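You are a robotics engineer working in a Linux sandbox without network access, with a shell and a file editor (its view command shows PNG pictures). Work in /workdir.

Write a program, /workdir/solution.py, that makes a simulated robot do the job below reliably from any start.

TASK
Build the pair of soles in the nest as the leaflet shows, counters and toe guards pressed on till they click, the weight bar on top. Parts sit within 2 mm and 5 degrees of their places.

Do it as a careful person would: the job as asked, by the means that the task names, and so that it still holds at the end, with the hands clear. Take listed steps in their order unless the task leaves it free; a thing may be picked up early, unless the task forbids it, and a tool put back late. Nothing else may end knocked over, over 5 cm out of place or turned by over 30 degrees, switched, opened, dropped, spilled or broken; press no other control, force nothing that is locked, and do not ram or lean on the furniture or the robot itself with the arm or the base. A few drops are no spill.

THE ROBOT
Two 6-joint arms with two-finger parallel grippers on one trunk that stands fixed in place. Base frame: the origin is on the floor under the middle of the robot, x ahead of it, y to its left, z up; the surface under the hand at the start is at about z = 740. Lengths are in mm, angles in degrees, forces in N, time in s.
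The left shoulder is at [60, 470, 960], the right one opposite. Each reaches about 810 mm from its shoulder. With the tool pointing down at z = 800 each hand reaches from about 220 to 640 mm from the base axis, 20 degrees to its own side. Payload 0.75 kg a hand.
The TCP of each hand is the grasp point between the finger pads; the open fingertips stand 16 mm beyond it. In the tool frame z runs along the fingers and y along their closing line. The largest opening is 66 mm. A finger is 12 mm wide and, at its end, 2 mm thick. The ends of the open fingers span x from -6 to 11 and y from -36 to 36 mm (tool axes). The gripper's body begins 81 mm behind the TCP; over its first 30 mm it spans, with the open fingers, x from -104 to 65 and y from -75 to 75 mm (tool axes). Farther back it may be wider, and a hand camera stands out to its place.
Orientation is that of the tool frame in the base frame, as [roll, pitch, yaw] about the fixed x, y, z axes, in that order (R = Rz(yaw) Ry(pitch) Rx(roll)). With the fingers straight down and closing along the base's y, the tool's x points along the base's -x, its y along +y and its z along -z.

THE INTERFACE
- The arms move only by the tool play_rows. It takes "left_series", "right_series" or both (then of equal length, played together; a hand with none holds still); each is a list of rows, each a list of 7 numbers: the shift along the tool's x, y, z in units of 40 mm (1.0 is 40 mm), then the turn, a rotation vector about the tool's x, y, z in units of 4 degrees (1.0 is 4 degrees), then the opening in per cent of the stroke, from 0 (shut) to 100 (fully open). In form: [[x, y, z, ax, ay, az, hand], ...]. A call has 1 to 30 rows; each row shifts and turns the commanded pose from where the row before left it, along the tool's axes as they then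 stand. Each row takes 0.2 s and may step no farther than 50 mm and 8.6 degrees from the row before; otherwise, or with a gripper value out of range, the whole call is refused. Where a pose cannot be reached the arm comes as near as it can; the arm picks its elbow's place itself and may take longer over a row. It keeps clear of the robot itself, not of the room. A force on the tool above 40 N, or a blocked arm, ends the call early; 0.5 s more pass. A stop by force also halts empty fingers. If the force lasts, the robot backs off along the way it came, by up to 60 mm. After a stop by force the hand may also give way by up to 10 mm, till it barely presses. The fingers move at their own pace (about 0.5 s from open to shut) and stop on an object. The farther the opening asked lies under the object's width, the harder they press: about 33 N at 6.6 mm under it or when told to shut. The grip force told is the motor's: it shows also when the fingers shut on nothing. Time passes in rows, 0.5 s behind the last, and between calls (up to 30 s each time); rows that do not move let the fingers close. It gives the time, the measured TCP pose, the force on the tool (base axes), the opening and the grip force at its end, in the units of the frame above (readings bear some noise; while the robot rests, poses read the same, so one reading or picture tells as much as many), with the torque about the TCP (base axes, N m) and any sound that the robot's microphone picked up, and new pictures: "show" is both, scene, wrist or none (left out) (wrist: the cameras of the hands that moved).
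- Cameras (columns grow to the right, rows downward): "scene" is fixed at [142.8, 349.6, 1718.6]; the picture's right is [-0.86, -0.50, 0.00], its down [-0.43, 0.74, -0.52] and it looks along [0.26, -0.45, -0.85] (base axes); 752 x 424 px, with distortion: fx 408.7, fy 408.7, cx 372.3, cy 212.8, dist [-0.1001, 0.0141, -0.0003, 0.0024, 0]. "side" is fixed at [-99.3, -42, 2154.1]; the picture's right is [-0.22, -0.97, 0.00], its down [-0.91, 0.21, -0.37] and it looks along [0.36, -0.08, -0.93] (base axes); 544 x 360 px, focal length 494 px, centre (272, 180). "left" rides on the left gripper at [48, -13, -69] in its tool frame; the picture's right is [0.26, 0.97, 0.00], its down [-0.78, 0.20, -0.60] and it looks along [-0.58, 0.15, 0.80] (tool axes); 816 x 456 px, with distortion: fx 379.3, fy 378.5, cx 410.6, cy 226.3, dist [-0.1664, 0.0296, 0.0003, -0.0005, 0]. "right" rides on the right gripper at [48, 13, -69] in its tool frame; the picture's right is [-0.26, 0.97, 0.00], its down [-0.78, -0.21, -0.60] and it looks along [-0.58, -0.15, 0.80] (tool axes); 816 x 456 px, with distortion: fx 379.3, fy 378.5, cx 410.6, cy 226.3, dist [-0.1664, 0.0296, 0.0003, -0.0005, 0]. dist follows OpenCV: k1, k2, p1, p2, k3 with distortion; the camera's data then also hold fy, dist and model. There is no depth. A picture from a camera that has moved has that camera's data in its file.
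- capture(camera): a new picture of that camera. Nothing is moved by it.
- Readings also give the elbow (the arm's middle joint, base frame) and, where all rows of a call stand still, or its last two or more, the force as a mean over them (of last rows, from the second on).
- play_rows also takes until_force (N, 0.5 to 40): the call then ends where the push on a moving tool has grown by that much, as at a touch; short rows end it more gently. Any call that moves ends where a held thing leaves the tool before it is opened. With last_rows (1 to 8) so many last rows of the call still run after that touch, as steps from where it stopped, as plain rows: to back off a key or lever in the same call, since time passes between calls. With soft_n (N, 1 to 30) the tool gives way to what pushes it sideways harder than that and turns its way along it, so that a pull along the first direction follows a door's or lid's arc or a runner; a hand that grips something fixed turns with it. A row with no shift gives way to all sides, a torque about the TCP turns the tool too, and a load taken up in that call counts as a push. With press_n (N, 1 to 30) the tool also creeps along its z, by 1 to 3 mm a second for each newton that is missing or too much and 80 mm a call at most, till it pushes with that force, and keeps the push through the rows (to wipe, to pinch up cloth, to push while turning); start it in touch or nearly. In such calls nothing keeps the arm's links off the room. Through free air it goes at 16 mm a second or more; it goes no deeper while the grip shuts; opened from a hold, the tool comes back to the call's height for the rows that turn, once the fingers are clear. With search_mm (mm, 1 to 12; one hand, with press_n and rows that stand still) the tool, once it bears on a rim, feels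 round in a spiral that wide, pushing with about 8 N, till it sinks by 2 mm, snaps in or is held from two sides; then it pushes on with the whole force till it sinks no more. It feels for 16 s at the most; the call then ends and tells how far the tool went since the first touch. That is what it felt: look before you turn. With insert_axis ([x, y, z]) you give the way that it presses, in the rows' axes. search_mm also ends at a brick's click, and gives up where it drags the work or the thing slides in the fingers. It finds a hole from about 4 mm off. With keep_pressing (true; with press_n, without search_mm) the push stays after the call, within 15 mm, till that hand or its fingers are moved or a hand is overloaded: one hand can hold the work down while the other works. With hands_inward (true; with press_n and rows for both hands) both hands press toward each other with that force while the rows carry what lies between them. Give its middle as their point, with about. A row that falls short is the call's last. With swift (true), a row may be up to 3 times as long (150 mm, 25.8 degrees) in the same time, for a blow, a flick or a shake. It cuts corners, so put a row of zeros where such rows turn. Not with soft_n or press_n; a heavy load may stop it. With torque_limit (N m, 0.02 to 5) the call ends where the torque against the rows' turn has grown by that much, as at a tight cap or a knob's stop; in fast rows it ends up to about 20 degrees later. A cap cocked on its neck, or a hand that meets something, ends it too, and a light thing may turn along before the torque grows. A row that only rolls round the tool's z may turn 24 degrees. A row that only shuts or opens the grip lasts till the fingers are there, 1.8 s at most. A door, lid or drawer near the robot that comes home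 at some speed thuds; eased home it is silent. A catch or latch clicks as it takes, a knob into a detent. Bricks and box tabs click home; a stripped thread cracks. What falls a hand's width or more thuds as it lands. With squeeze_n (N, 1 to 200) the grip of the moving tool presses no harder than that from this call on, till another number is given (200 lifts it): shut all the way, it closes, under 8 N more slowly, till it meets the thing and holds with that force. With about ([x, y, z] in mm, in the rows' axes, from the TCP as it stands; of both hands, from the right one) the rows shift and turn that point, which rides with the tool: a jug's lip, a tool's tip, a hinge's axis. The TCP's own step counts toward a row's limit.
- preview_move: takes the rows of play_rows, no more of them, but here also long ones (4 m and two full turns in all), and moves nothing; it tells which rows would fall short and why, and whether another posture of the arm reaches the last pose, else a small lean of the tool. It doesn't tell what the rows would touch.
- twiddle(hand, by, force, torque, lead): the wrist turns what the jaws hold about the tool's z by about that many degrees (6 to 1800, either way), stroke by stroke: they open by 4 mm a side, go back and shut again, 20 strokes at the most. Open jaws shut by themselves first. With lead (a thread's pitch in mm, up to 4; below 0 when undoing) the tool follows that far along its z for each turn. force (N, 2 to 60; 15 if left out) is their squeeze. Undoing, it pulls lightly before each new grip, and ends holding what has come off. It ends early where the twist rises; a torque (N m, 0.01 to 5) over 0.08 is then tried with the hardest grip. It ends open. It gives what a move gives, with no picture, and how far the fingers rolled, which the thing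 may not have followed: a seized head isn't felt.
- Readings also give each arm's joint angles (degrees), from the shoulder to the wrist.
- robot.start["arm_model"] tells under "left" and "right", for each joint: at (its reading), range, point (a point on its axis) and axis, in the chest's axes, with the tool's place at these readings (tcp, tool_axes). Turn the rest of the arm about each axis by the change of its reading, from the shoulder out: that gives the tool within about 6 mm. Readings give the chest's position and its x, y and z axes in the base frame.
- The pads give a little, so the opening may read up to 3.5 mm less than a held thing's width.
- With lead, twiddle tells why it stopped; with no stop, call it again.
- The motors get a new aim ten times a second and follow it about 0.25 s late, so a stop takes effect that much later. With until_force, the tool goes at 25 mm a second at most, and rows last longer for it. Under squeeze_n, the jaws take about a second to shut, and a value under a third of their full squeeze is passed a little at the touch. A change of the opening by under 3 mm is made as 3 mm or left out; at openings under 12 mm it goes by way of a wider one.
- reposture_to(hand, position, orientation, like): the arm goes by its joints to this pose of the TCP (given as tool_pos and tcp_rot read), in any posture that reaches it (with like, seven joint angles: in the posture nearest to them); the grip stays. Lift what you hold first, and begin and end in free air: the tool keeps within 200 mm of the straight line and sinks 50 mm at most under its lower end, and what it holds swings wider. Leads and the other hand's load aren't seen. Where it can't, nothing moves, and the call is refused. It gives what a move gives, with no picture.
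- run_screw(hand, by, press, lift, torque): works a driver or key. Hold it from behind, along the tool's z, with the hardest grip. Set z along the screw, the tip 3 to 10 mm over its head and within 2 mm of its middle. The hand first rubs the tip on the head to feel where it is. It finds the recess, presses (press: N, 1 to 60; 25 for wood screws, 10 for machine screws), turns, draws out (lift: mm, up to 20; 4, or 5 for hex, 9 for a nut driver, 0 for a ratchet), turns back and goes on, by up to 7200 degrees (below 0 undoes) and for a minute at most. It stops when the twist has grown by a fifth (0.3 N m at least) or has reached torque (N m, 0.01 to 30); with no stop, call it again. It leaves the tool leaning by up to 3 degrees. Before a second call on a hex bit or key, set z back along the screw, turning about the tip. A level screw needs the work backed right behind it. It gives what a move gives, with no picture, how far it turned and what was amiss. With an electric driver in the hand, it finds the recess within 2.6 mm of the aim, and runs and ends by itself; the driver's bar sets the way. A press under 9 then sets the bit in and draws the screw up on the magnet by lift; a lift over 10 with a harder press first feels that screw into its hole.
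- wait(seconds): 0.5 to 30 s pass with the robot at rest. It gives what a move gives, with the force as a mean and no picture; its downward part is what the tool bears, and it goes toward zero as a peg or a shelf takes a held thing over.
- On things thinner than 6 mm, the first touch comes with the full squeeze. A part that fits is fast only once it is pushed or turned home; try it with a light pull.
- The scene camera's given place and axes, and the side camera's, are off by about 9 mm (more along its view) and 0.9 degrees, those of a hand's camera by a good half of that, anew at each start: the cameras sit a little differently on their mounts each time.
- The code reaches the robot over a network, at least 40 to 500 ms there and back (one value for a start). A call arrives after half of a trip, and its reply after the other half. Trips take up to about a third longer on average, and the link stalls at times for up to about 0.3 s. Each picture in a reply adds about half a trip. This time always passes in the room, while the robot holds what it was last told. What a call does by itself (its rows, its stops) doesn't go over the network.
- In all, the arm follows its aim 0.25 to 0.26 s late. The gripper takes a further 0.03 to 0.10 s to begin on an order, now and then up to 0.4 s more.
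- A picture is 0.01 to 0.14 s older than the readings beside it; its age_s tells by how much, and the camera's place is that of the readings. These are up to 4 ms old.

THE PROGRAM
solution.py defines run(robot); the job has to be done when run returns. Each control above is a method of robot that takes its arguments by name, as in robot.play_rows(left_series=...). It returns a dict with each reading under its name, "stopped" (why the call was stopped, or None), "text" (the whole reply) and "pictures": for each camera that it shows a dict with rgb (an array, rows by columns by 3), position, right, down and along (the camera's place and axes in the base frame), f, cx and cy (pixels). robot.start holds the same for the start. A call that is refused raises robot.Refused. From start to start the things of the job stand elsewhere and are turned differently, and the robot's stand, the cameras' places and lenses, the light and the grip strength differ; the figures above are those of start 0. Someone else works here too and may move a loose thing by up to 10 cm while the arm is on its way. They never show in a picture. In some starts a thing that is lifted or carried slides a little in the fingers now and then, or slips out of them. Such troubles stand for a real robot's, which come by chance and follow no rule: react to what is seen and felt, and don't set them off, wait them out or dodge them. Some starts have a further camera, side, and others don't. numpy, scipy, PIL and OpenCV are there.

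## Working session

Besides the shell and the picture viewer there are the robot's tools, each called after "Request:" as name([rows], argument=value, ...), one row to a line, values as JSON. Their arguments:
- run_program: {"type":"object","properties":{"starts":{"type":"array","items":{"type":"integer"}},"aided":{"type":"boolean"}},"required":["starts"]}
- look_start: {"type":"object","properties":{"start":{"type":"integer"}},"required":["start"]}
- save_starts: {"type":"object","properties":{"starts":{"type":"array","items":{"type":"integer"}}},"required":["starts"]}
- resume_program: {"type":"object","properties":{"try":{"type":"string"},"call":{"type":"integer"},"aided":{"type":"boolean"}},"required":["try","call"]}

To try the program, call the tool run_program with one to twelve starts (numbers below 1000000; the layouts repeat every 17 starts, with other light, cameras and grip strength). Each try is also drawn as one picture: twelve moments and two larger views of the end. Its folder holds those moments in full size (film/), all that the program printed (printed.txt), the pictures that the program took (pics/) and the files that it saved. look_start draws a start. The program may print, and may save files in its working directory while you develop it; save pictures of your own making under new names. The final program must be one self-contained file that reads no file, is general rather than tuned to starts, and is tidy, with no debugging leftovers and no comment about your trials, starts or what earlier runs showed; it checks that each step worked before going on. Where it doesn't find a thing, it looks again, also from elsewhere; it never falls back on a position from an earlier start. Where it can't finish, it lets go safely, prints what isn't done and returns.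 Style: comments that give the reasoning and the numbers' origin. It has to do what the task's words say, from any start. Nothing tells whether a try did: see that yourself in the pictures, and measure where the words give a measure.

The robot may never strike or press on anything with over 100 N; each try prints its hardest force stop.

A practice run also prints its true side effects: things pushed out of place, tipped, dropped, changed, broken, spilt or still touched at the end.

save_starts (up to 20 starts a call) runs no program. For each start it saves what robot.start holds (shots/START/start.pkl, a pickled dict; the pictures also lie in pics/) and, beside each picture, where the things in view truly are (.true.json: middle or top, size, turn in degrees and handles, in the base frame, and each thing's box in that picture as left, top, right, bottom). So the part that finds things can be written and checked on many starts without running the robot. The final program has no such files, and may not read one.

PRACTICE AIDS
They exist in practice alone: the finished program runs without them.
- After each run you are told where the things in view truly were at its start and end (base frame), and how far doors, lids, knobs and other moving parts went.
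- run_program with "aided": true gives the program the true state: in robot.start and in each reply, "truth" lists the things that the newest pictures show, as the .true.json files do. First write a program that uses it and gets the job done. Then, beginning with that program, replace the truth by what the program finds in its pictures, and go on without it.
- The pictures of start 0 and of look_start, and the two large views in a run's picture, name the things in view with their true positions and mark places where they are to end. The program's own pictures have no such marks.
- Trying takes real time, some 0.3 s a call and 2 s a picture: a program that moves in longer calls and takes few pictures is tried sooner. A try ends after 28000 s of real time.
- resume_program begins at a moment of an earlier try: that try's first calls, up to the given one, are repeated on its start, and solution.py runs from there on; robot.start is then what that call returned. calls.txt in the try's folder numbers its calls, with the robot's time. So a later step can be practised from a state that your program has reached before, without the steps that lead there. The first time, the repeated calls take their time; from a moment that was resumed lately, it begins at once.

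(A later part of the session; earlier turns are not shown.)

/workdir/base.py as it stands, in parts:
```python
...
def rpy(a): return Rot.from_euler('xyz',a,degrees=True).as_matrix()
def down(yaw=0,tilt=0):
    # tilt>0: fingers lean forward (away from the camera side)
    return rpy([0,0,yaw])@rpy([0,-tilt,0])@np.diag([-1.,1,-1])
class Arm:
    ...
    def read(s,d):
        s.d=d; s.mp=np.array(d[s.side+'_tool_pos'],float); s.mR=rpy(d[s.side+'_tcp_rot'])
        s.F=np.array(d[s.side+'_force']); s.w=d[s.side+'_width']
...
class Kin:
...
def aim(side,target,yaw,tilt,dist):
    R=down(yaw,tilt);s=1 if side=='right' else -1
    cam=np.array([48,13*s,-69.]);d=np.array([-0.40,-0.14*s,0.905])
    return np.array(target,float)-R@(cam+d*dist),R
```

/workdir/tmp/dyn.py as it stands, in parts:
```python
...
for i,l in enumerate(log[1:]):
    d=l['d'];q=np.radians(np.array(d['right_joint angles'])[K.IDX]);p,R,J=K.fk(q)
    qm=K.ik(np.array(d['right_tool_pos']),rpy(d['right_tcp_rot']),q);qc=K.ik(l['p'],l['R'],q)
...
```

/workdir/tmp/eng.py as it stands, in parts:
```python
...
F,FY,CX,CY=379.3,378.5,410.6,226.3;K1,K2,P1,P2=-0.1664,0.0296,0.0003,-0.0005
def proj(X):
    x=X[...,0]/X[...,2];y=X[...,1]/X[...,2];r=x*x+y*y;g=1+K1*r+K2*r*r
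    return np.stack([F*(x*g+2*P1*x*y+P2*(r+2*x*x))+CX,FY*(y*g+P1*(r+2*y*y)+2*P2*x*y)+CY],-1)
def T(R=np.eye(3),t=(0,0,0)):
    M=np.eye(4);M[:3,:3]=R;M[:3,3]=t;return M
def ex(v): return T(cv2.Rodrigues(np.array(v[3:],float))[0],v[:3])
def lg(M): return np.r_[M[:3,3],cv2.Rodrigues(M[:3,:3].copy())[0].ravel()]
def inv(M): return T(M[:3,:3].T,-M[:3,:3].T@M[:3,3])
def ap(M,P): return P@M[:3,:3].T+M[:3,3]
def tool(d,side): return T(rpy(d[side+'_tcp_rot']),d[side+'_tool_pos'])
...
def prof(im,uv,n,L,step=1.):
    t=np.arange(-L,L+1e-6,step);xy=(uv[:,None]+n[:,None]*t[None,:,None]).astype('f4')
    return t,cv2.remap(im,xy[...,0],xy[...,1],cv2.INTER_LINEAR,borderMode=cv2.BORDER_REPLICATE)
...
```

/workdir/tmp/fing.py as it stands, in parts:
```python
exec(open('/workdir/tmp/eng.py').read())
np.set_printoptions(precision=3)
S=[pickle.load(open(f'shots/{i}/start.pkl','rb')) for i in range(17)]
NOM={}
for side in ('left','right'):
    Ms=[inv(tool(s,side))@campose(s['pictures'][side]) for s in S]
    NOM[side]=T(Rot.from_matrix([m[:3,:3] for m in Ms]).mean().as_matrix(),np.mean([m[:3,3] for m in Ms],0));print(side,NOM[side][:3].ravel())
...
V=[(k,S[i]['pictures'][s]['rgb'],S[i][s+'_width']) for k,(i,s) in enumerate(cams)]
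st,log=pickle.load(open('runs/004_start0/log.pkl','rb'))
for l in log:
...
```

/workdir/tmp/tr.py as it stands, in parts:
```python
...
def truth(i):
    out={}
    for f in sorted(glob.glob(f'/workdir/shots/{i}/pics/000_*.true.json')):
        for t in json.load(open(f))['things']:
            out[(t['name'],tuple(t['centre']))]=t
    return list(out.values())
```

```bash
cd /workdir; cat > tmp/col.py <<'E'
exec(open('/workdir/tmp/eng.py').read())
import json
from collections import defaultdict
np.set_printoptions(precision=2)
D=defaultdict(list)
for i in range(17):
  for s in ('left','right'):
    im=cv2.GaussianBlur(cv2.imread(f'shots/{i}/pics/000_{s}.png')[...,::-1].astype('f4'),(0,0),1)
    L=np.log(im+6);f=np.dstack([L[...,0]-L[...,1],L[...,2]-L[...,1],L.mean(2)])
    c=f[40:260,300:520].reshape(-1,3);c=c[(abs(c[:,0]+.06)<.15)&(abs(c[:,1]-.08)<.2)&(c[:,2]>4.5)&(c[:,2]<5.3)]
    tb=np.median(c,0);D['table'].append(tb);f=f-tb
    D['finger'].append(np.median(f[300:400,230:250].reshape(-1,3),0))
    for t in json.load(open(f'shots/{i}/pics/000_{s}.true.json'))['things']:
        if 'box' not in t: continue
        a,b,c,d=t['box'];r=f[b:d,a:c].reshape(-1,3);n=t['name'].replace('left ','').replace('right ','')
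        if len(r)<200: continue
        k={'outsole':-r[:,1]*(r[:,2]>-1),'midsole':r[:,2],'heel cushion':r[:,0],'ball pad':r[:,0],'side pad':-r[:,1],'insole':-r[:,0],'heel counter':r[:,1],'shank':-r[:,2]*(r[:,2]>-1.5),'weight bar':r[:,2]}.get(n)
        if k is None: continue
        D[n].append(np.median(r[k>np.percentile(k,75)],0))
for n,v in D.items():
    v=np.array(v);print('%-13s'%n,len(v),*[np.percentile(v[:,j],[0,15,50,85,100]) for j in range(3)])
st,log=pickle.load(open('runs/004_start0/log.pkl','rb'))
for l in log[25::4]:
    if not l['d']['pictures']: continue
    im=l['d']['pictures']['right']['rgb'].astype('f4');L=np.log(im+6);f=np.dstack([L[...,0]-L[...,1],L[...,2]-L[...,1],L.mean(2)]);c=f.reshape(-1,3)
    c=c[(abs(c[:,0]+.06)<.1)&(abs(c[:,1]-.1)<.07)&(c[:,2]>4.5)&(c[:,2]<5.3)];print(np.median(c,0),im[300:400,230:250].mean((0,1)),l['d']['pictures']['right']['age_s'])
E
python3 tmp/col.py
```

```text
table         34 [-0.1  -0.07 -0.04  0.    0.03] [-0.03 -0.01  0.01  0.04  0.06] [4.87 4.99 5.07 5.17 5.21]
finger        34 [0.03 0.04 0.04 0.05 0.06] [-0.09 -0.09 -0.08 -0.07 -0.06] [-1.68 -1.54 -0.77  0.25  0.32]
heel cushion  34 [0.62 0.69 0.7  0.71 0.73] [-1.13 -1.06 -0.98 -0.93 -0.83] [-0.64 -0.56 -0.48 -0.37 -0.33]
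ball pad      32 [0.64 1.07 1.14 1.18 1.23] [-0.09 -0.07 -0.07 -0.06 -0.02] [-1.01 -0.76 -0.69 -0.6  -0.49]
shank         38 [-0.    0.01  0.01  0.02  0.09] [-0.09 -0.06 -0.04 -0.03 -0.02] [-1.35 -1.12 -1.01 -0.87 -0.  ]
heel counter  24 [-0.24 -0.21 -0.21 -0.16 -0.1 ] [0.35 0.47 0.55 0.56 0.59] [-1.19 -1.08 -0.97 -0.92 -0.86]
side pad      28 [0.19 0.21 0.21 0.22 0.22] [-1.44 -1.39 -1.33 -1.28 -1.18] [-0.42 -0.34 -0.28 -0.23 -0.13]
weight bar    27 [-0.   -0.    0.    0.    0.01] [-0.07 -0.05 -0.02 -0.    0.01] [-0.46 -0.13 -0.02  0.14  0.22]
insole        13 [-0.58 -0.56 -0.49 -0.46 -0.42] [-0.05 -0.05 -0.04 -0.04 -0.04] [-0.63 -0.57 -0.5  -0.42 -0.39]
midsole       7 [-0.    0.02  0.04  0.04  0.04] [-0.1  -0.08 -0.08 -0.07 -0.06] [0.01 0.27 0.31 0.36 0.42]
outsole       6 [0.04 0.31 0.41 0.42 0.42] [-0.66 -0.66 -0.64 -0.48 -0.1 ] [-0.5  -0.46 -0.39 -0.24  0.03]
[-0.05  0.04  5.14] [33.57 34.55 33.93] 0.037
[-0.05  0.04  5.06] [19.39 19.95 18.39] 0.033
[-0.05  0.03  4.91] [26.48 27.16 25.43] 0.031
[-0.05  0.03  5.05] [20.86 21.63 21.37] 0.027
[-0.05  0.03  5.06] [23.93 25.78 23.33] 0.024
[-0.05  0.03  5.13] [25.48 26.08 25.36] 0.045
[-0.05  0.03  5.01] [27.66 28.34 27.44] 0.02
[-0.05  0.04  5.07] [27.37 28.46 27.61] 0.033
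```

```bash
cd /workdir; cat >> tmp/eng.py <<'E'
def unproj(uv):
    n=cv2.undistortPointsIter(np.array(uv,float).reshape(-1,1,2),np.array([[F,0,CX],[0,FY,CY],[0,0,1]]),np.array([K1,K2,P1,P2]),None,None,(3,50,1e-9)).reshape(-1,2)
    return np.c_[n,np.ones(len(n))]
def back(M,uv,z):
    r=unproj(uv)@M[:3,:3].T;return M[:3,3]+r*((z-M[2,3])/r[:,2])[:,None]
def pl(x,y,z,yaw): return T(cv2.Rodrigues(np.array([0,0,yaw],float))[0],(x,y,z))
def ortho(im,M,x0,x1,y0,y1,z,res=1.):
    X,Y=np.meshgrid(np.arange(x1,x0,-res),np.arange(y1,y0,-res),indexing='ij');c=ap(inv(M),np.stack([X,Y,X*0+z],-1));u=proj(c).astype('f4');u[c[...,2]<5]=-9
    return cv2.remap(im,u[...,0],u[...,1],cv2.INTER_CUBIC)
def resample(P,n):
    Q=np.vstack([P,P[:1]]);s=np.r_[0,np.cumsum(np.linalg.norm(np.diff(Q,axis=0),axis=1))];t=np.linspace(0,s[-1],n,endpoint=False)
    return np.stack([np.interp(t,s,Q[:,j]) for j in range(P.shape[1])],1)
def normals(P):
    t=np.roll(P,-1,0)-np.roll(P,1,0);n=np.c_[t[:,1],-t[:,0]];return n/np.linalg.norm(n,axis=1)[:,None]
E
cat > tmp/load.py <<'E'
exec(open('/workdir/tmp/eng.py').read())
fm,FX,NOM=pickle.load(open('/workdir/tmp/fing2.pkl','rb'))
def views(run,start):
    a=pickle.load(open(f'/workdir/runs/{run}/log.pkl','rb'));log=a[1] if isinstance(a,tuple) else a;out=[]
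    for l in log:
        s=l['side']
        if s in l['d']['pictures']:
            HE=NOM[s]@ex(FX[2*start+(s=='right')]);d=l['d']
            out.append(dict(tag=l['tag'],side=s,im=d['pictures'][s]['rgb'],HE=HE,tool=tool(d,s),M=tool(d,s)@HE,w=d[s+'_width'],d=d))
    return out
E
cat > tmp/v.py <<'E'
exec(open('/workdir/tmp/load.py').read())
V=views('002_start0',0);v=V[-1]
a=ortho(v['im'],v['M'],200,500,-600,-340,754,.5)
b=ortho(V[-3]['im'],V[-3]['M'],220,520,-380,-40,752,.5)
for (x,y) in ((322,-526),(354,-416)): cv2.circle(a,(int((-340-y)*2),int((500-x)*2)),4,(255,0,0),-1)
cv2.imwrite('tmp/a.png',np.hstack([b,a])[...,::-1])
g=cv2.GaussianBlur(a,(0,0),1).astype('f4');m=((g.mean(2)>175)&(g[...,0]>g[...,2])).astype('u1')
c=max(cv2.findContours(m,cv2.RETR_EXTERNAL,cv2.CHAIN_APPROX_NONE)[0],key=len)[:,0].astype(float)
P=np.c_[500-c[:,1]/2,-340-c[:,0]/2];P=gaussian_filter1d(resample(P,400),3,axis=0,mode='wrap');print(P.min(0),P.max(0));np.save('tmp/out0.npy',P)
E
python3 tmp/v.py
```

```text
[ 226.2 -555.2] [ 415.8 -491.1]
```

View /workdir/tmp/a.png

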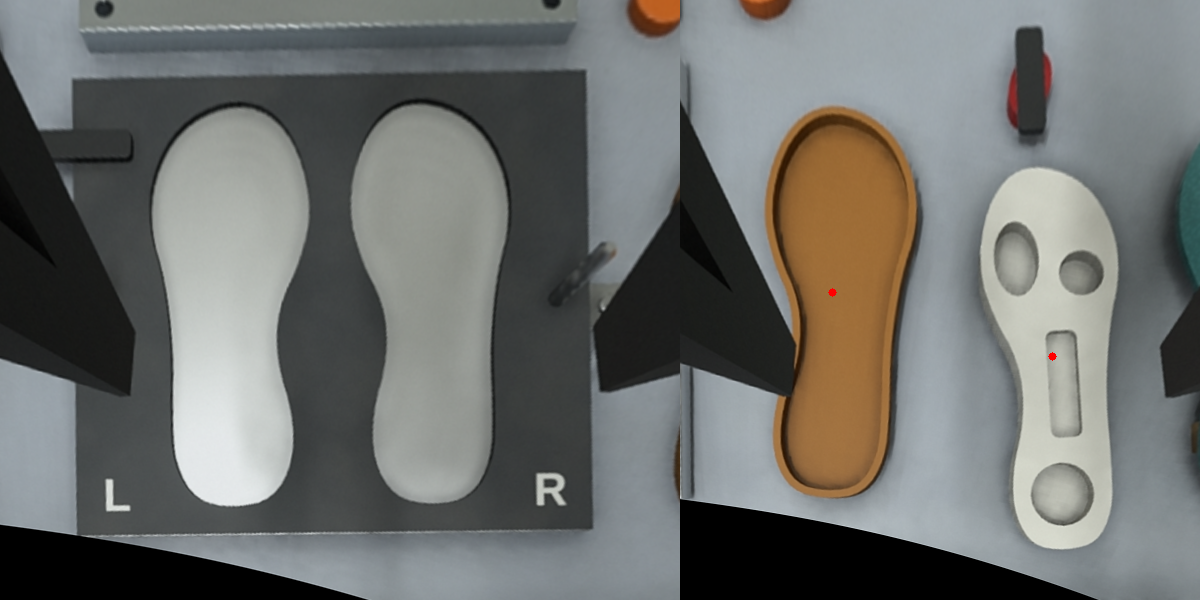

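```bash
cd /workdir; cat >> tmp/load.py <<'E'
def fingermask(v):
    m=np.zeros((456,816),'u1');w=v['w'];Mi=inv(v['HE'])
    for s in (-1,1):
        d=np.linspace(0,50,11)
        P=np.vstack([np.c_[x0+x1*d,s*(w/2+y0+y1*d),16-d] for x0,x1,y0,y1 in ((-1.2,-.362,-.1,.1),(8.6,.203,2.15,.527),(8.6,.203,-.1,.1),(-1.2,-.362,2.15,.527))])
        cv2.fillConvexPoly(m,cv2.convexHull(proj(ap(Mi,P)).astype('i4')),1)
    dark=(v['im'].max(2)<45).astype('u1');n,lab=cv2.connectedComponents(cv2.morphologyEx(dark,cv2.MORPH_OPEN,np.ones((7,7))));ids=np.unique(lab[m>0]);m|=(np.isin(lab,ids[ids>0])&(np.arange(456)[:,None]>170)).astype('u1')
    return cv2.dilate(m,np.ones((11,11)))
COL={'out':(.36,-.61),'ins':(-.55,0),'blue':(-.26,.58),'heel':(.65,-.95),'ball':(1.1,-.04),'side':(.16,-1.3)}
def edges(im,uv,n,L,kind):
    t,p=prof(im,uv,n,L+3,.5);g=(p[:,2:]-p[:,:-2]);lp=np.log(p+6)
    if kind in COL:
        c=np.stack([lp[...,0]-lp[...,1],lp[...,2]-lp[...,1]],-1)-[-.04,.02];d=np.array(COL[kind])-[-.04,.02]
        m=np.clip(1.5-np.linalg.norm(c-d,axis=2)/np.linalg.norm(d)*1.8,0,1);gate=np.clip(m[:,:-12]-m[:,12:],0,1)
        ch=p-p.mean(2,keepdims=True);u=np.array([np.exp(d[0]),1,np.exp(d[1])]);u-=u.mean();u/=np.linalg.norm(u)
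        s=np.linalg.norm(g,axis=2)[:,5:-5] if EDGE=='rgb' else np.maximum(-(g@u)[:,5:-5],0)*2
        gate=np.clip(gate*2-.5,0,1)
    else:
        s=np.maximum(g.mean(2)[:,5:-5]*(1 if kind=='dark' else -1),0)*1.7;gate=np.ones_like(s)
    t=t[6:-6];k=np.clip((np.sqrt(s)*gate*np.exp(-.3*(t/L)**2)).argmax(1),1,len(t)-2);i=np.arange(len(s))
    for _ in range(3): k=np.clip(k+(s[i,k+1]>s[i,k])-1*(s[i,k-1]>s[i,k]),1,len(t)-2)
    a,b,c=s[i,k-1],s[i,k],s[i,k+1]
    return t[k]+.5*np.clip(.5*(a-c)/np.minimum(a-2*b+c,-1e-9),-1,1),b*gate[i,k]
EDGE='chroma'
def imgeo(Mi,P,Tn,N):
    c=ap(Mi,P);uv=proj(c);t=proj(ap(Mi,P+Tn*.01))-uv;n=np.c_[t[:,1],-t[:,0]];n/=np.linalg.norm(n,axis=1)[:,None]
    o=proj(ap(Mi,P+N*.01))-uv;ok=(c[:,2]>20)&(uv[:,0]>5)&(uv[:,0]<810)&(uv[:,1]>5)&(uv[:,1]<450)
    return uv,n*np.sign((n*o).sum(1))[:,None],ok
E
cat > tmp/sole.py <<'E'
exec(open('/workdir/tmp/load.py').read())
np.set_printoptions(precision=2)
V=[v for v in views('002_start0',0)+views('004_start0',0) if v['tag'] in('nest','soles','rout','rmid','rins','bar','shank') or (v['tag']=='fing' and v['side']=='right' and v['w']>60)]
for v in V: v['f']=cv2.GaussianBlur(v['im'].astype('f4'),(0,0),.7);v['mask']=fingermask(v)
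P=np.load('tmp/out0.npy');P=(P-[321,-524.5])@pl(0,0,0,np.radians(3))[:2,:2]
if np.sum(P[:,0]*np.roll(P[:,1],-1)-P[:,1]*np.roll(P[:,0],-1))<0: P=P[::-1]
N=160;B0=resample(gaussian_filter1d(P,3,axis=0,mode='wrap'),N);B0=np.roll(B0,-B0[:,0].argmin(),0)
NC=40;dd=(np.arange(N)[:,None]*NC/N-np.arange(NC)[None]+NC/2)%NC-NC/2;dd=abs(dd)
SP=np.where(dd<1,2/3-dd**2+dd**3/2,np.where(dd<2,(2-dd)**3/6,0))
B0=SP@np.linalg.lstsq(SP,B0,rcond=None)[0];N0=normals(B0)
def base(o):
    P=B0+N0*(SP@o)[:,None];return P,normals(P)
a=np.linspace(0,2*np.pi,28,endpoint=False)
def ell(c): 
    P=np.c_[c[2]*np.cos(a),c[3]*np.sin(a)]@pl(0,0,0,-c[4])[:2,:2]+c[:2];return P,-normals(P)
def rect(c):
    t=np.linspace(-.85,.85,10);u=np.linspace(-.5,.5,4);o=np.ones
    P=np.vstack([np.c_[t,-o(10)],np.c_[o(4),u],np.c_[t,o(10)],np.c_[-o(4),u]]);n=np.repeat([[0,1],[-1,0],[0,-1],[1,0.]],[10,4,10,4],0);R=pl(0,0,0,-c[4])[:2,:2]
    return (P*c[2:4])@R+c[:2],n@R
par=dict(o=np.zeros(NC),nest=np.array([372,-205,0.]),ng=np.array([6,50,0,752,749.]),og=np.array([5,1,750,740,744.]),ig=np.array([0,754,750.]),mg=np.array([754.]),
  h=np.array([-68.2,-2.9,15.5,15.5,0]),s=np.array([-13.4,-6.8,26.5,7.5,0]),b=np.array([50.8,13.9,18.5,11,.08]),p=np.array([41.6,-18.2,11,11,0]),pg=np.array([115,129.]))
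TR=dict(rout=(354,-416,-3),rmid=(322,-526,3),rins=(343,-623,0),lout=(332,20,4),lmid=(360,123,2))
for k,t in TR.items(): TR[k]=par[k]=np.array([t[0],t[1],np.radians(t[2])])
def world(P,n,pose,mir=1):
    R=pl(0,0,0,pose[2])[:2,:2].T;return (P*[1,mir])@R+pose[:2],(n*[1,mir])@R
def off(o,d): P,n=base(o);return P+n*d,n
def pocket(o,g,pose,mir):
    P,n=off(o,g[0]);P,n=world(P,-n,[0,-g[1],g[2]]);return (*world(P,n,pose,mir),g[3],g[4])
CUR=[(('o','ng','nest'),lambda o,g,p,m=m:pocket(o,g,p,m),'dark') for m in (1,-1)]
CUR+=[(('pg','ng','nest'),lambda q,g,p:(*world(*(lambda P,n:(P,-n))(*rect(np.r_[0,0,q,0])),p),g[3],g[3]),'dark')]
for k,m in (('rout',1),('lout',-1)):
    CUR+=[(('o','og',k),lambda o,g,p,m=m:(*world(*off(o,g[0]),p,m),g[2],g[3]),'out')]
    CUR+=[(('o','og',k),lambda o,g,p,m=m:(*world(off(o,g[1])[0],-base(o)[1],p,m),g[2],g[2]),'bright')]
for k,m in (('rmid',1),('lmid',-1)):
    CUR+=[(('o','mg',k),lambda o,g,p,m=m:(*world(*base(o),p,m),g[0],g[0]),'bright')]
    CUR+=[((q,'mg',k),lambda c,g,p,m=m,q=q:(*world(*(rect if q=='s' else ell)(c),p,m),g[0],g[0]),'bright') for q in 'hsbp']
CUR+=[(('o','ig','rins'),lambda o,g,p:(*world(*off(o,g[0]),p),g[1],g[2]),'ins')]
for i,v in enumerate(V): par[i]=np.zeros(6)
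def pts(fn,args,low):
    P,n,zt,zb=fn(*args);return np.c_[P,np.where(low,zb,zt)]
for it,L in enumerate((25,25,20,15,10,8,6,4,3,3)):
    G=[];info=[]
    for i,v in enumerate(V):
        M=v['M']@ex(par[i]);Mi=inv(M);v['draw']=[]
        for j,(ks,fn,kind) in enumerate(CUR):
            if L>8 and (ks[0] in 'hsbp' or j in(4,6)): continue
            P,n,zt,zb=fn(*[par[k] for k in ks]);low=((M[:2,3]-P)*n).sum(1)>0;P3=np.c_[P,np.where(low,zb,zt)]
            uv,nn,ok=imgeo(Mi,P3,np.c_[-n[:,1],n[:,0],0*n[:,0]],np.c_[n,0*n[:,0]]);dist=np.linalg.norm(P3-M[:3,3],axis=1)
            ok&=(dist<420)&((M[2,3]-750)/dist>.5);ok[ok]=v['mask'][uv[ok,1].astype(int),uv[ok,0].astype(int)]==0
            if ok.sum()<5: continue
            o,s=edges(v['f'],uv,nn,L,kind);ok&=s>5;u=(uv+nn*o[:,None])[ok];v['draw'].append((uv[ok],u))
            G.append(((i,)+ks,lambda x,*a,u=u,nn=nn[ok],ok=ok,low=low,fn=fn,M0=v['M']:((proj(ap(inv(M0@ex(x)),pts(fn,a,low)[ok]))-u)*nn).sum(1),True));info.append(j)
    n0=len(G)
    G+=[((i,),lambda x:x/[8,8,8,.03,.03,.03],False) for i in range(len(V))]+[((k,),lambda p,t=t:(p-t)/[.3,.3,.005]*2,False) for k,t in TR.items()]
    G+=[(('o',),lambda o:np.r_[o*.02,(base(o)[0].max(0)+base(o)[0].min(0))*30],False),(('mg',),lambda g:(g-754)*30,False),(('h',),lambda c:np.r_[c[4]*100],False),(('p',),lambda c:np.r_[c[4]*100],False)]
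    fixed=['o','ng','og','ig','mg','h','s','b','p','pg'] if L>10 else ['h','s','b','p'] if L>8 else []
    r,sd=lm(par,G,3,c=L/4,fixed=fixed);print(L,np.median(abs(r)),len(r))
for k in par:
    if isinstance(k,str) and k!='o': print(k,par[k]*(1 if k not in TR and k!='nest' else [1,1,57.3]),sd[k]*.5)
P=base(par['o'])[0];print(P.min(0),P.max(0))
for j in range(len(CUR)):
    r=[g[1](*[par[k] for k in g[0]]) for g,jj in zip(G,info) if jj==j]
    if r: r=np.concatenate(r);print(j,CUR[j][0][0],CUR[j][2],len(r),'%.2f %.2f'%(np.median(r),np.median(abs(r))),end='; ')
print()
for i,v in enumerate(V):
    v['true']=v['M']@ex(par[i]);Tt=v['true']@inv(v['HE']);print(v['tag'],Tt[:3,3]-v['tool'][:3,3],lg(Tt@inv(v['tool']))[3:]*57.3,sd[i][[0,2,3]]*[.5,.5,28],v['d']['right_joint angles'])
pickle.dump((par,P,[{k:v[k] for k in ('tag','true','HE','tool','d','w','im','draw','side')} for v in V]),open('tmp/sole.pkl','wb'))
E
time python3 tmp/sole.py
```

```text
25 1.9633314747259647 8077
25 1.9659340511445051 8095
20 1.6572977233105561 7955
15 1.3102049683901316 7802
10 0.2193902921664278 7430
8 0.16108151864181405 10759
6 0.1441217436893156 10786
4 0.13646734307329553 10792
3 0.13034401005208582 10772
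3 0.1293198755494669 10769
nest [ 370.46 -205.05   -0.03] [0.06 0.07 0.  ]
ng [  5.76  49.54   0.01 751.58 748.47] [0.02 0.04 0.   0.07 0.08]
og [  4.6    0.72 749.81 740.46 744.  ] [  0.02   0.01   0.04   0.05 500.  ]
ig [ -0.77 754.25 750.  ] [0.03 0.07 0.06]
mg [754.] [0.02]
h [-68.52  -0.22  15.65  15.66   0.  ] [0.04 0.08 0.03 0.03 0.  ]
s [-13.49  -4.53  26.76   7.79  -0.  ] [0.04 0.05 0.03 0.02 0.  ]
b [50.65 15.16 18.63 11.19 -0.  ] [0.04 0.04 0.04 0.03 0.  ]
p [ 41.47 -16.84  11.15  11.17  -0.  ] [0.04 0.04 0.03 0.03 0.  ]
pg [115.35 129.47] [0.06 0.06]
rout [ 353.96 -415.77   -2.95] [0.05 0.05 0.  ]
rmid [ 321.96 -526.01    2.82] [0.05 0.05 0.  ]
rins [ 343.1  -623.13    0.16] [0.06 0.06 0.  ]
lout [331.98  19.95   3.85] [0.07 0.06 0.  ]
lmid [360.01 122.96   1.91] [0.07 0.07 0.  ]
[-95.92 -33.06] [95.93 33.07]
0 o dark 1537 -0.02 0.11; 1 o dark 1290 0.03 0.11; 2 pg dark 187 0.07 0.29; 3 o out 1504 -0.01 0.14; 4 o bright 1439 -0.00 0.12; 5 o out 438 -0.00 0.12; 6 o bright 314 0.04 0.17; 7 o bright 1617 -0.01 0.13; 8 h bright 288 -0.02 0.10; 9 s bright 324 -0.02 0.10; 10 b bright 247 0.00 0.09; 11 p bright 280 -0.01 0.08; 12 o bright 71 -0.05 0.09; 14 s bright 14 -0.07 0.27; 17 o ins 1219 0.01 0.23; 
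nest [0.17 0.35 0.26] [ 0.35 -0.24 -0.75] [0.14 0.08 0.04] [46.5, 7.6, 0.0, 104.2, 6.8, 76.2, 44.4]
nest [-0.81  0.24  1.04] [ 0.35 -0.12 -0.82] [0.12 0.08 0.03] [48.0, 12.9, 0.0, 114.9, -0.2, 51.7, 48.3]
soles [ 0.03  0.21 -0.18] [ 0.25 -0.43 -0.75] [0.14 0.07 0.03] [-2.0, -9.0, 0.0, 134.5, 0.0, 65.2, -1.9]
fing [ 0.16 -0.06  0.57] [ 0.35 -0.27 -0.82] [0.17 0.21 0.1 ] [10.6, 11.7, 0.0, 106.0, 0.1, 62.3, 10.5]
nest [-0.26  0.82  0.58] [ 0.31 -0.2  -0.66] [0.18 0.12 0.06] [42.9, 16.0, 0.0, 82.8, 9.4, 92.3, 42.5]
nest [-0.83  0.47  0.41] [ 0.4  -0.07 -0.7 ] [0.13 0.09 0.03] [61.1, 3.2, 0.0, 116.1, -10.8, 57.9, 66.6]
nest [-0.77  0.77  0.2 ] [ 0.37 -0.21 -0.65] [0.19 0.07 0.04] [46.3, 11.4, 0.0, 102.5, -2.9, 75.6, -12.6]
nest [-0.81  0.12  0.28] [ 0.35 -0.1  -0.68] [0.27 0.1  0.02] [34.7, 8.0, 0.0, 109.8, -0.6, 63.3, -85.1]
nest [-1.57  0.07  0.39] [ 0.39 -0.2  -0.58] [0.17 0.13 0.08] [43.9, 2.7, 0.0, 108.7, -13.9, 62.3, -120.0]
nest [-0.14 -0.59  0.59] [ 0.21 -0.12 -1.  ] [0.33 0.1  0.06] [22.0, 2.7, 0.0, 130.2, 27.0, 43.1, -87.8]
bar [-0.33  0.17  0.87] [ 0.34 -0.28 -0.76] [0.35 0.28 0.06] [26.5, 31.2, 0.0, 77.4, -0.2, 71.4, -63.5]
bar [ 0.81 -0.02  0.92] [ 0.49  0.01 -0.64] [0.28 0.53 0.22] [33.0, 37.2, 0.0, 72.3, -0.2, 70.8, 32.9]
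bar [0.43 0.   1.12] [ 0.42 -0.32 -0.63] [0.18 0.17 0.04] [33.3, 48.6, 0.0, 46.1, -0.2, 85.2, 113.4]
rout [-0.18 -0.16  0.4 ] [ 0.31 -0.28 -0.79] [0.22 0.08 0.04] [4.9, 0.8, 0.0, 132.5, 0.1, 47.5, -85.1]
rout [-0.56  0.08  0.01] [ 0.2  -0.44 -0.74] [0.12 0.09 0.04] [12.1, 6.5, 0.0, 116.8, 3.3, 71.1, 10.4]
rout [-0.4  -0.56  0.26] [ 0.19 -0.36 -0.78] [0.18 0.08 0.03] [15.6, 6.5, 0.0, 123.6, -0.1, 50.2, 105.7]
rout [-0.66 -0.95  0.52] [ 0.25 -0.32 -0.8 ] [0.11 0.07 0.04] [5.8, -1.8, 0.0, 126.0, 6.0, 47.7, 151.8]
rmid [-0.23 -1.28  0.23] [ 0.2  -0.23 -0.83] [0.13 0.09 0.05] [-17.2, -6.3, 0.0, 129.9, 10.1, 50.6, 127.0]
rmid [-0.21 -0.61  0.39] [ 0.09 -0.43 -0.88] [0.19 0.09 0.05] [-4.9, -1.8, 0.0, 132.4, 0.4, 48.8, 85.3]
rmid [-0.39 -0.16 -0.26] [ 0.23 -0.43 -0.81] [0.15 0.08 0.04] [-7.2, 1.3, 0.0, 124.9, -1.4, 68.3, -6.0]
rmid [-0.51 -0.65  0.55] [ 0.2  -0.41 -0.83] [0.12 0.08 0.03] [-12.9, -10.3, 0.0, 150.8, 5.1, 30.7, -17.2]
rmid [-0.66 -0.39  0.24] [ 0.22 -0.38 -0.89] [0.14 0.08 0.03] [-18.7, -3.0, 0.0, 137.2, 0.9, 45.5, -108.8]
rins [-0.52 -0.5   0.37] [-0.02 -0.15 -0.93] [0.33 0.13 0.06] [-44.6, 16.2, 0.0, 113.2, 12.7, 62.1, -141.5]
rins [-0.55 -0.42 -0.34] [ 0.1  -0.66 -0.88] [0.16 0.14 0.08] [-22.5, 8.6, 0.0, 114.7, -5.1, 71.8, -20.1]
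rins [-0.77 -0.66  0.22] [ 0.26 -0.5  -0.84] [0.23 0.1  0.06] [-8.1, 4.9, 0.0, 129.0, -20.2, 45.5, 96.5]
shank [ 0.06 -0.83  0.6 ] [ 0.24 -0.07 -0.93] [0.43 0.24 0.24] [-6.0, 23.6, 0.0, 108.7, 0.7, 47.6, -6.0]
real	0m17.909s
user	0m18.910s
sys	0m0.190s
```

```bash
cd /workdir; cat > tmp/err.py <<'E'
exec(open('/workdir/tmp/load.py').read())
sys=__import__('sys');sys.path.insert(0,'tmp');from tr import truth
np.set_printoptions(precision=1)
par,B,_=pickle.load(open('tmp/sole.pkl','rb'));NB=normals(B)
for i in range(17):
  s0=pickle.load(open(f'shots/{i}/start.pkl','rb'));line='%2d'%i
  for s in ('left','right'):
    HE=NOM[s]@ex(FX[2*i+(s=='right')]);v=dict(im=s0['pictures'][s]['rgb'],HE=HE,w=66);mask=fingermask(v);f=cv2.GaussianBlur(v['im'].astype('f4'),(0,0),.7);M0=tool(s0,s)@HE
    C=[]
    for t in truth(i):
        k=t['name'].split()
        if k[-1] in('outsole','midsole','insole'):
            d,zt,zb,kind={'outsole':(4.6,749.8,740.4,'out'),'midsole':(0,754,754,'bright'),'insole':(-.77,754,750,'ins')}[k[-1]];m=[1,1 if k[0]=='right' else -1];R=pl(0,0,0,np.radians(t['yaw']+90))[:2,:2].T
            C.append((((B+NB*d)*m)@R+t['centre'][:2],(NB*m)@R,zt,zb,kind))
        if t['name'] in('heel cushion','side pad'):
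            a=np.linspace(0,6.28,20);n=np.c_[np.cos(a),np.sin(a)];C.append((n*t['size'][0]/2+t['centre'][:2],n,748,740,k[0]))
    p={0:np.zeros(6)}
    for L in (25,20,12,8,4,3):
        G=[((0,),lambda x:x/[8,8,8,.03,.03,.03],False)];M=M0@ex(p[0])
        for P,n,zt,zb,kind in C:
            P3=np.c_[P,np.where(((M[:2,3]-P)*n).sum(1)>0,zb,zt)];uv,nn,ok=imgeo(inv(M),P3,np.c_[-n[:,1],n[:,0],0*n[:,0]],np.c_[n,0*n[:,0]]);ok[ok]=mask[uv[ok,1].astype(int),uv[ok,0].astype(int)]==0
            o,st=edges(f,uv,nn,L,kind);ok&=st>5
            if ok.sum(): G.append(((0,),lambda x,P=P3[ok],u=(uv+nn*o[:,None])[ok],nn=nn[ok]:((proj(ap(inv(M0@ex(x)),P))-u)*nn).sum(1),True))
        if len(G)>1: r,sd=lm(p,G,3,L/3)
    Tt=M0@ex(p[0])@inv(HE);line+=' | %s %s %s n%d r%.1f'%(s[0],Tt[:3,3]-tool(s0,s)[:3,3],lg(Tt@inv(tool(s0,s)))[3:]*57.3,len(r),np.median(abs(r)))
  print(line)
E
python3 tmp/err.py; cd runs/004_start0/pics; python3 -c "
import cv2,numpy as np
def c(f,x,y,r=70): return cv2.resize((255*(cv2.imread(f+'.png')[max(0,y-r):max(0,y-r)+2*r,x-r:x+r]/255.)**.6).astype('u1'),(400,400),interpolation=cv2.INTER_CUBIC)
a=[c('010_left',425,220),c('016_left',335,210),c('013_left',225,70),c('045_right',390,232,85),c('046_right',285,205,110),c('069_right',410,200,110),c('071_right',410,200,110),c('072_right',410,200,110)]
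cv2.imwrite('/workdir/tmp/a.png',np.vstack([np.hstack(a[:4]),np.hstack(a[4:])]))"
```

```text
 0 | l [-1.   2.4  1.7] [-1.  -0.1  2.5] n328 r0.3 | r [-0.5 -0.8  0. ] [ 0.5 -0.4 -0.5] n350 r0.3
 1 | l [ 0.   8.  -0.6] [1.  2.  4.6] n353 r0.4 | r [4.9 4.2 2.3] [ 0.9 -1.5 -0.8] n58 r0.4
 2 | l [ 2.8  1.8 -2.8] [ 1.7 -1.3 -7.2] n359 r0.4 | r [-0.1 -6.   0.1] [-0.7  0.9  4.1] n394 r0.4
 3 | l [0.5 0.9 2.8] [-1.   0.1  0.4] n423 r0.5 | r [ 2.4 -2.8  0.1] [-0.9 -0.5 -0.3] n147 r0.5
 4 | l [ 0.9  3.7 -0.3] [ 1.5 -0.8  0.5] n194 r0.4 | r [-1.6 -2.2  3.3] [0.9 2.3 1.1] n611 r0.4
 5 | l [-1.6  1.6  2.7] [-2.8  1.8  0.2] n377 r0.4 | r [ 3.5 -5.3  2.2] [ 1.4  0.3 -2. ] n92 r0.5
 6 | l [ 1.2  1.5 -0.9] [ 0.6 -1.7 -3. ] n217 r0.6 | r [-5.6  8.8  3.7] [ 2.8 -2.6 -4. ] n369 r0.4
 7 | l [-4.5  0.1  0.7] [-2.2  1.7  4.6] n474 r0.3 | r [65.5 -1.7  4.9] [ 4.1 10.5  0.7] n453 r1.3
 8 | l [1.3 4.7 2.8] [ 0.   1.2 -1.6] n329 r0.4 | r [ 2.2 -6.1  0.1] [-2.3  0.  -1.8] n175 r0.3
 9 | l [0.4 2.8 4.7] [-1.1  1.1 -0.2] n430 r0.5 | r [ 1.3 -2.2  2. ] [-1.2 -0.7  2.5] n353 r0.3
10 | l [ 0.   3.5 -2.6] [ 2.1 -2.3  2.7] n406 r0.5 | r [ 1.4 -4.6  0.8] [ 0.1  1.3 -2.4] n281 r0.5
11 | l [-0.3  1.6  2.9] [-0.4 -0.5  0. ] n443 r0.4 | r [-1.5  1.8  0.9] [1.  0.1 2.4] n427 r0.5
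12 | l [1.9 3.9 0.9] [ 3.1 -4.   2.9] n261 r0.5 | r [-0.8 -5.3  1.2] [ 0.1  2.5 -2.3] n437 r0.3
13 | l [-6.5  2.2  5.3] [ 0.  -0.6  1.5] n345 r0.5 | r [-0.9 -4.4  2.2] [1.7 2.  2.4] n366 r0.4
14 | l [1.2 5.3 0.2] [-0.1  0.7 -0.8] n219 r0.3 | r [ -0.1 -16.9  10.9] [-0.9 -0.3  0.8] n438 r0.5
15 | l [ 1.9 -2.9  1.4] [ 1.6 -4.3 -1.7] n147 r0.4 | r [-0.1 -2.2  1. ] [ 0.4  2.5 -3.1] n391 r0.3
16 | l [-0.9  6.3  1.3] [-0.9  2.4 -1.4] n347 r0.5 | r [-2.6 -0.3  0.9] [ 0.9  0.1 -5.9] n567 r0.4
```

View /workdir/tmp/a.png

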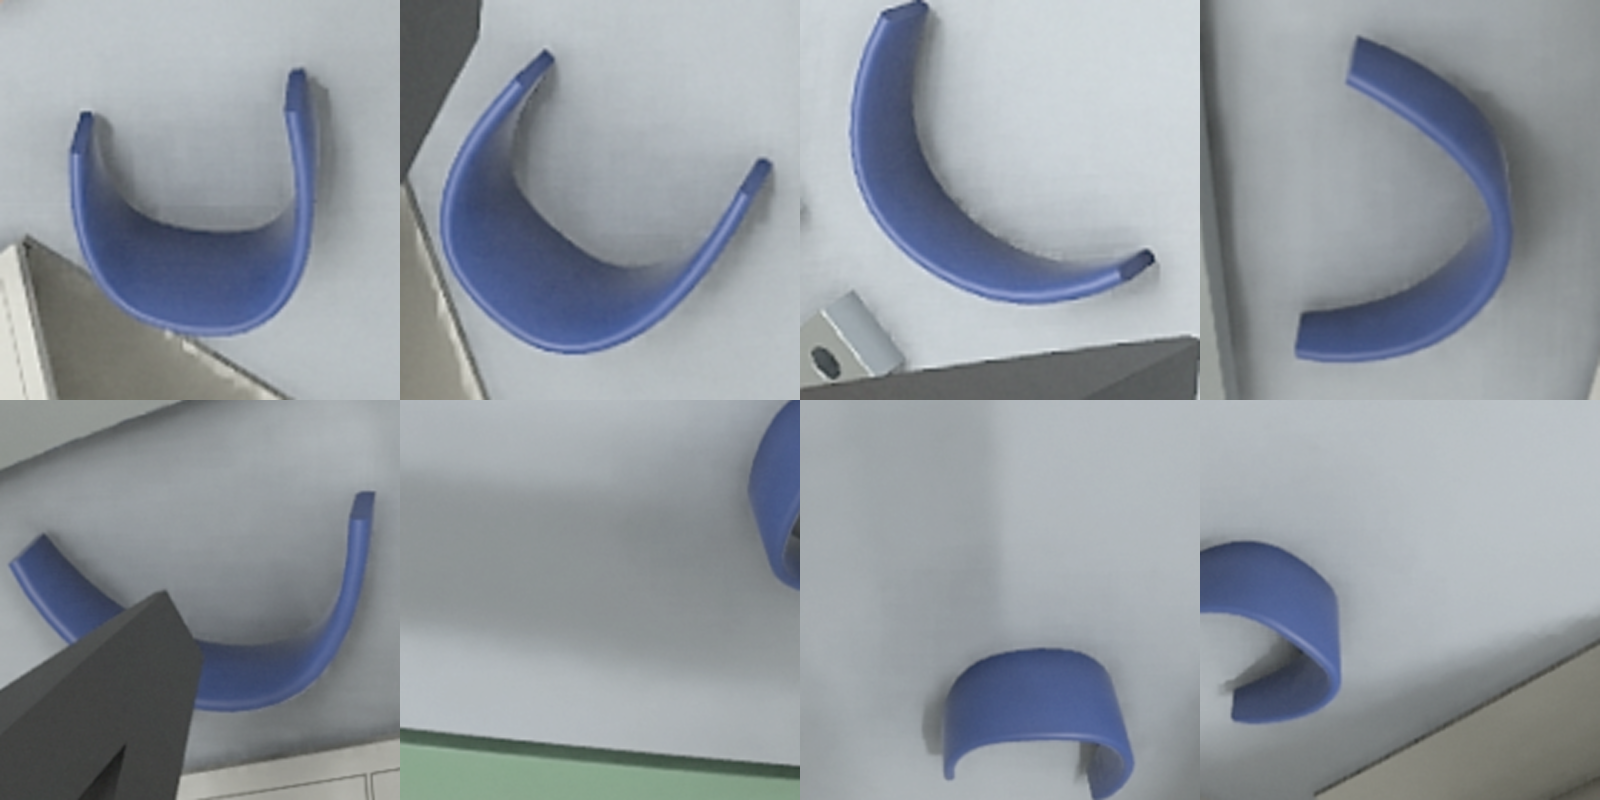

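```bash
cd /workdir; cat > tmp/arm1.py <<'E'
exec(open('/workdir/tmp/eng.py').read())
class Arm:
    def __init__(s,robot,side,log):
        s.r=robot;s.side=side;s.log=log;s.K=Kin(robot.start,side);s.read(robot.start);s.aim=s.q.copy();s.grip=100
        s.c=np.zeros(6);s.band=np.radians([.15,.95,.42,.18,.26,.18]);s.sg=np.zeros(6)
    def read(s,d):
        s.T=tool(d,s.side);s.q=s.K.ik(s.T[:3,3],s.T[:3,:3],np.radians(np.array(d[s.side+'_joint angles'])[s.K.IDX]))
    def fk(s,q): p,R,_=s.K.fk(q);return T(R,p)
    def ik(s,M):
        az=np.arctan2(M[1,3]-s.K.pt[0,1],M[0,3]-60)*s.K.ax[0,2];best=None
        for sp in (-2,0,2):
            try: q=s.K.ik(M[:3,3],M[:3,:3],np.r_[az,.3,1.6,0,1.1,sp])
            except Exception: continue
            q=(q+np.pi)%(2*np.pi)-np.pi
            if np.linalg.norm(s.fk(q)-M)<.01 and (q>s.K.lim[:,0]+.1).all() and (q<s.K.lim[:,1]-.1).all() and q[2]>.33 and q[4]>.3 and abs(q[3])<1.3: return q
    def play(s,Q,tag,want=None,**kw):
        rows=[];A=s.fk(s.aim);q0=s.q.copy();a0=s.aim.copy()
        for q in Q:
            B=s.fk(q);v=lg(inv(A)@B);rows.append([*map(float,v[:3]/40),*map(float,np.degrees(v[3:])/4),s.grip]);A=B
        for i in range(0,len(rows),30): d=s.r.play_rows(**{s.side+'_series':rows[i:i+30]},**(kw if i+30>=len(rows) else {}))
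        s.read(d);s.aim=Q[-1].copy()
        s.log.append(dict(tag=tag,side=s.side,Q=np.array(Q),a0=a0,q0=q0,q=s.q.copy(),want=want,d=d,c=s.c.copy()))
        if d['stopped']: print(tag,d['stopped'])
    def go(s,M,tag,hold=1,relax=False,**kw):
        q=s.ik(M)
        if q is None: return False
        dq=q-s.q;sg=np.sign(dq)*(abs(dq)>np.radians(.02));end=q+s.c+s.band*sg
        for n in range(1,200):
            Q=[s.aim+(end-s.aim)*k/n for k in range(n+1)];P=[s.fk(x) for x in Q];v=np.array([lg(inv(a)@b) for a,b in zip(P,P[1:])])
            if np.linalg.norm(v[:,:3],axis=1).max()<45 and np.linalg.norm(v[:,3:],axis=1).max()<.145: break
        q0=s.q.copy();s.play(Q[1:]+[end]*hold+([q+s.c] if relax else []),tag,q,**kw)
        e=end-s.q;moved=(s.q-q0)*sg>np.radians(.15)
        s.c=np.where(moved,e-s.band*sg,s.c);e=s.aim-s.q;s.c=np.clip(s.c,e-s.band,e+s.band)
        return True
E
cat > solution.py <<'E'
import sys,os,time
def run(robot):
    exec(open('/workdir/tmp/arm1.py').read(),globals())
    t0=time.time();sys.stdout=open('out.txt','w');log=[];rng=np.random.default_rng(1)
    n=int(os.getcwd().split('start')[-1])
    nest={12:(370,45),2:(365,-155),6:(320,-5),7:(370,-55)}[n]
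    blue={12:[(519,247),(563,134),(563,38),(542,-220)],2:[(565,-330),(640,-350)],6:[(507,203),(575,-300),(520,-125)],7:[(562,203),(690,230),(590,-160),(490,-285)]}[n]
    L=Arm(robot,'left',log);R=Arm(robot,'right',log)
    for A,O,sg in ((L,R,1),(R,L,-1)):
        O.go(T(down(0),[350,-sg*450,1000]),'park')
        def view(tag,t,yaw,tilt,dist,show='wrist'):
            p,Q=aim(A.side,t,yaw,tilt,dist);return p[2]>812 and A.go(T(Q,p),tag,show=show)
        for dy,yaw,tilt,dist in ((50,0,-15,330),(50,60*sg,0,230),(50,0,10,200),(0,-60*sg,15,200),(50,-120*sg,0,230),(50,-170*sg,-10,230),(220,-100*sg,0,200),(220,0,-10,260),(320,70*sg,0,220),(420,0,-10,260),(420,-90*sg,10,200)):
            view('nest',[nest[0],nest[1]+sg*dy,750],yaw,tilt,dist)
        A.go(T(down(0),[450,nest[1]+sg*350,920]),'up')
        for b in blue:
            if (b[1]-30)*sg>0:
                az=np.degrees(np.arctan2(b[1]-sg*470,b[0]-60))
                for dyaw in (-110,-50,0,50,110):
                    for tilt in (0,10,20,30):
                        Q=rpy([0,0,az])@rpy([0,-tilt,0])@rpy([0,0,dyaw])@np.diag([-1.,1,-1]);s=-sg
                        p=np.array([*b,752])-Q@(np.array([48,13*s,-69.])+np.array([-0.36,-0.14*s,0.92])*175)
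                        front=(p+Q@[-104,0,-81])
                        if front[0]<nest[0]+250 or abs(front[1]-nest[1]+50)>290:
                            if A.go(T(Q,p),'blue',show='wrist'): break
                A.go(T(down(0),[450,nest[1]+sg*350,920]),'up')
    for c in ([300,-350,800],[400,-80,800]):
        c=np.array(c,float);R.go(T(down(0),c+[0,0,90]),'up')
        for relax in (False,True):
            for k in range(2):
                R.go(T(down(0),c+[0,0,70]),'up');p=c+[0,0,25];R.go(T(down(0),p),'down',relax=relax)
                for j in range(7):
                    p=p+rng.normal(0,1.2,3);R.go(T(down(rng.normal(0,.3)),p),'fine',relax=relax,hold=k)
    pickle.dump((robot.start,log),open('log.pkl','wb'))
    sys.stdout=sys.__stdout__
    print('real',time.time()-t0)
E
```

```text
(no output)
```

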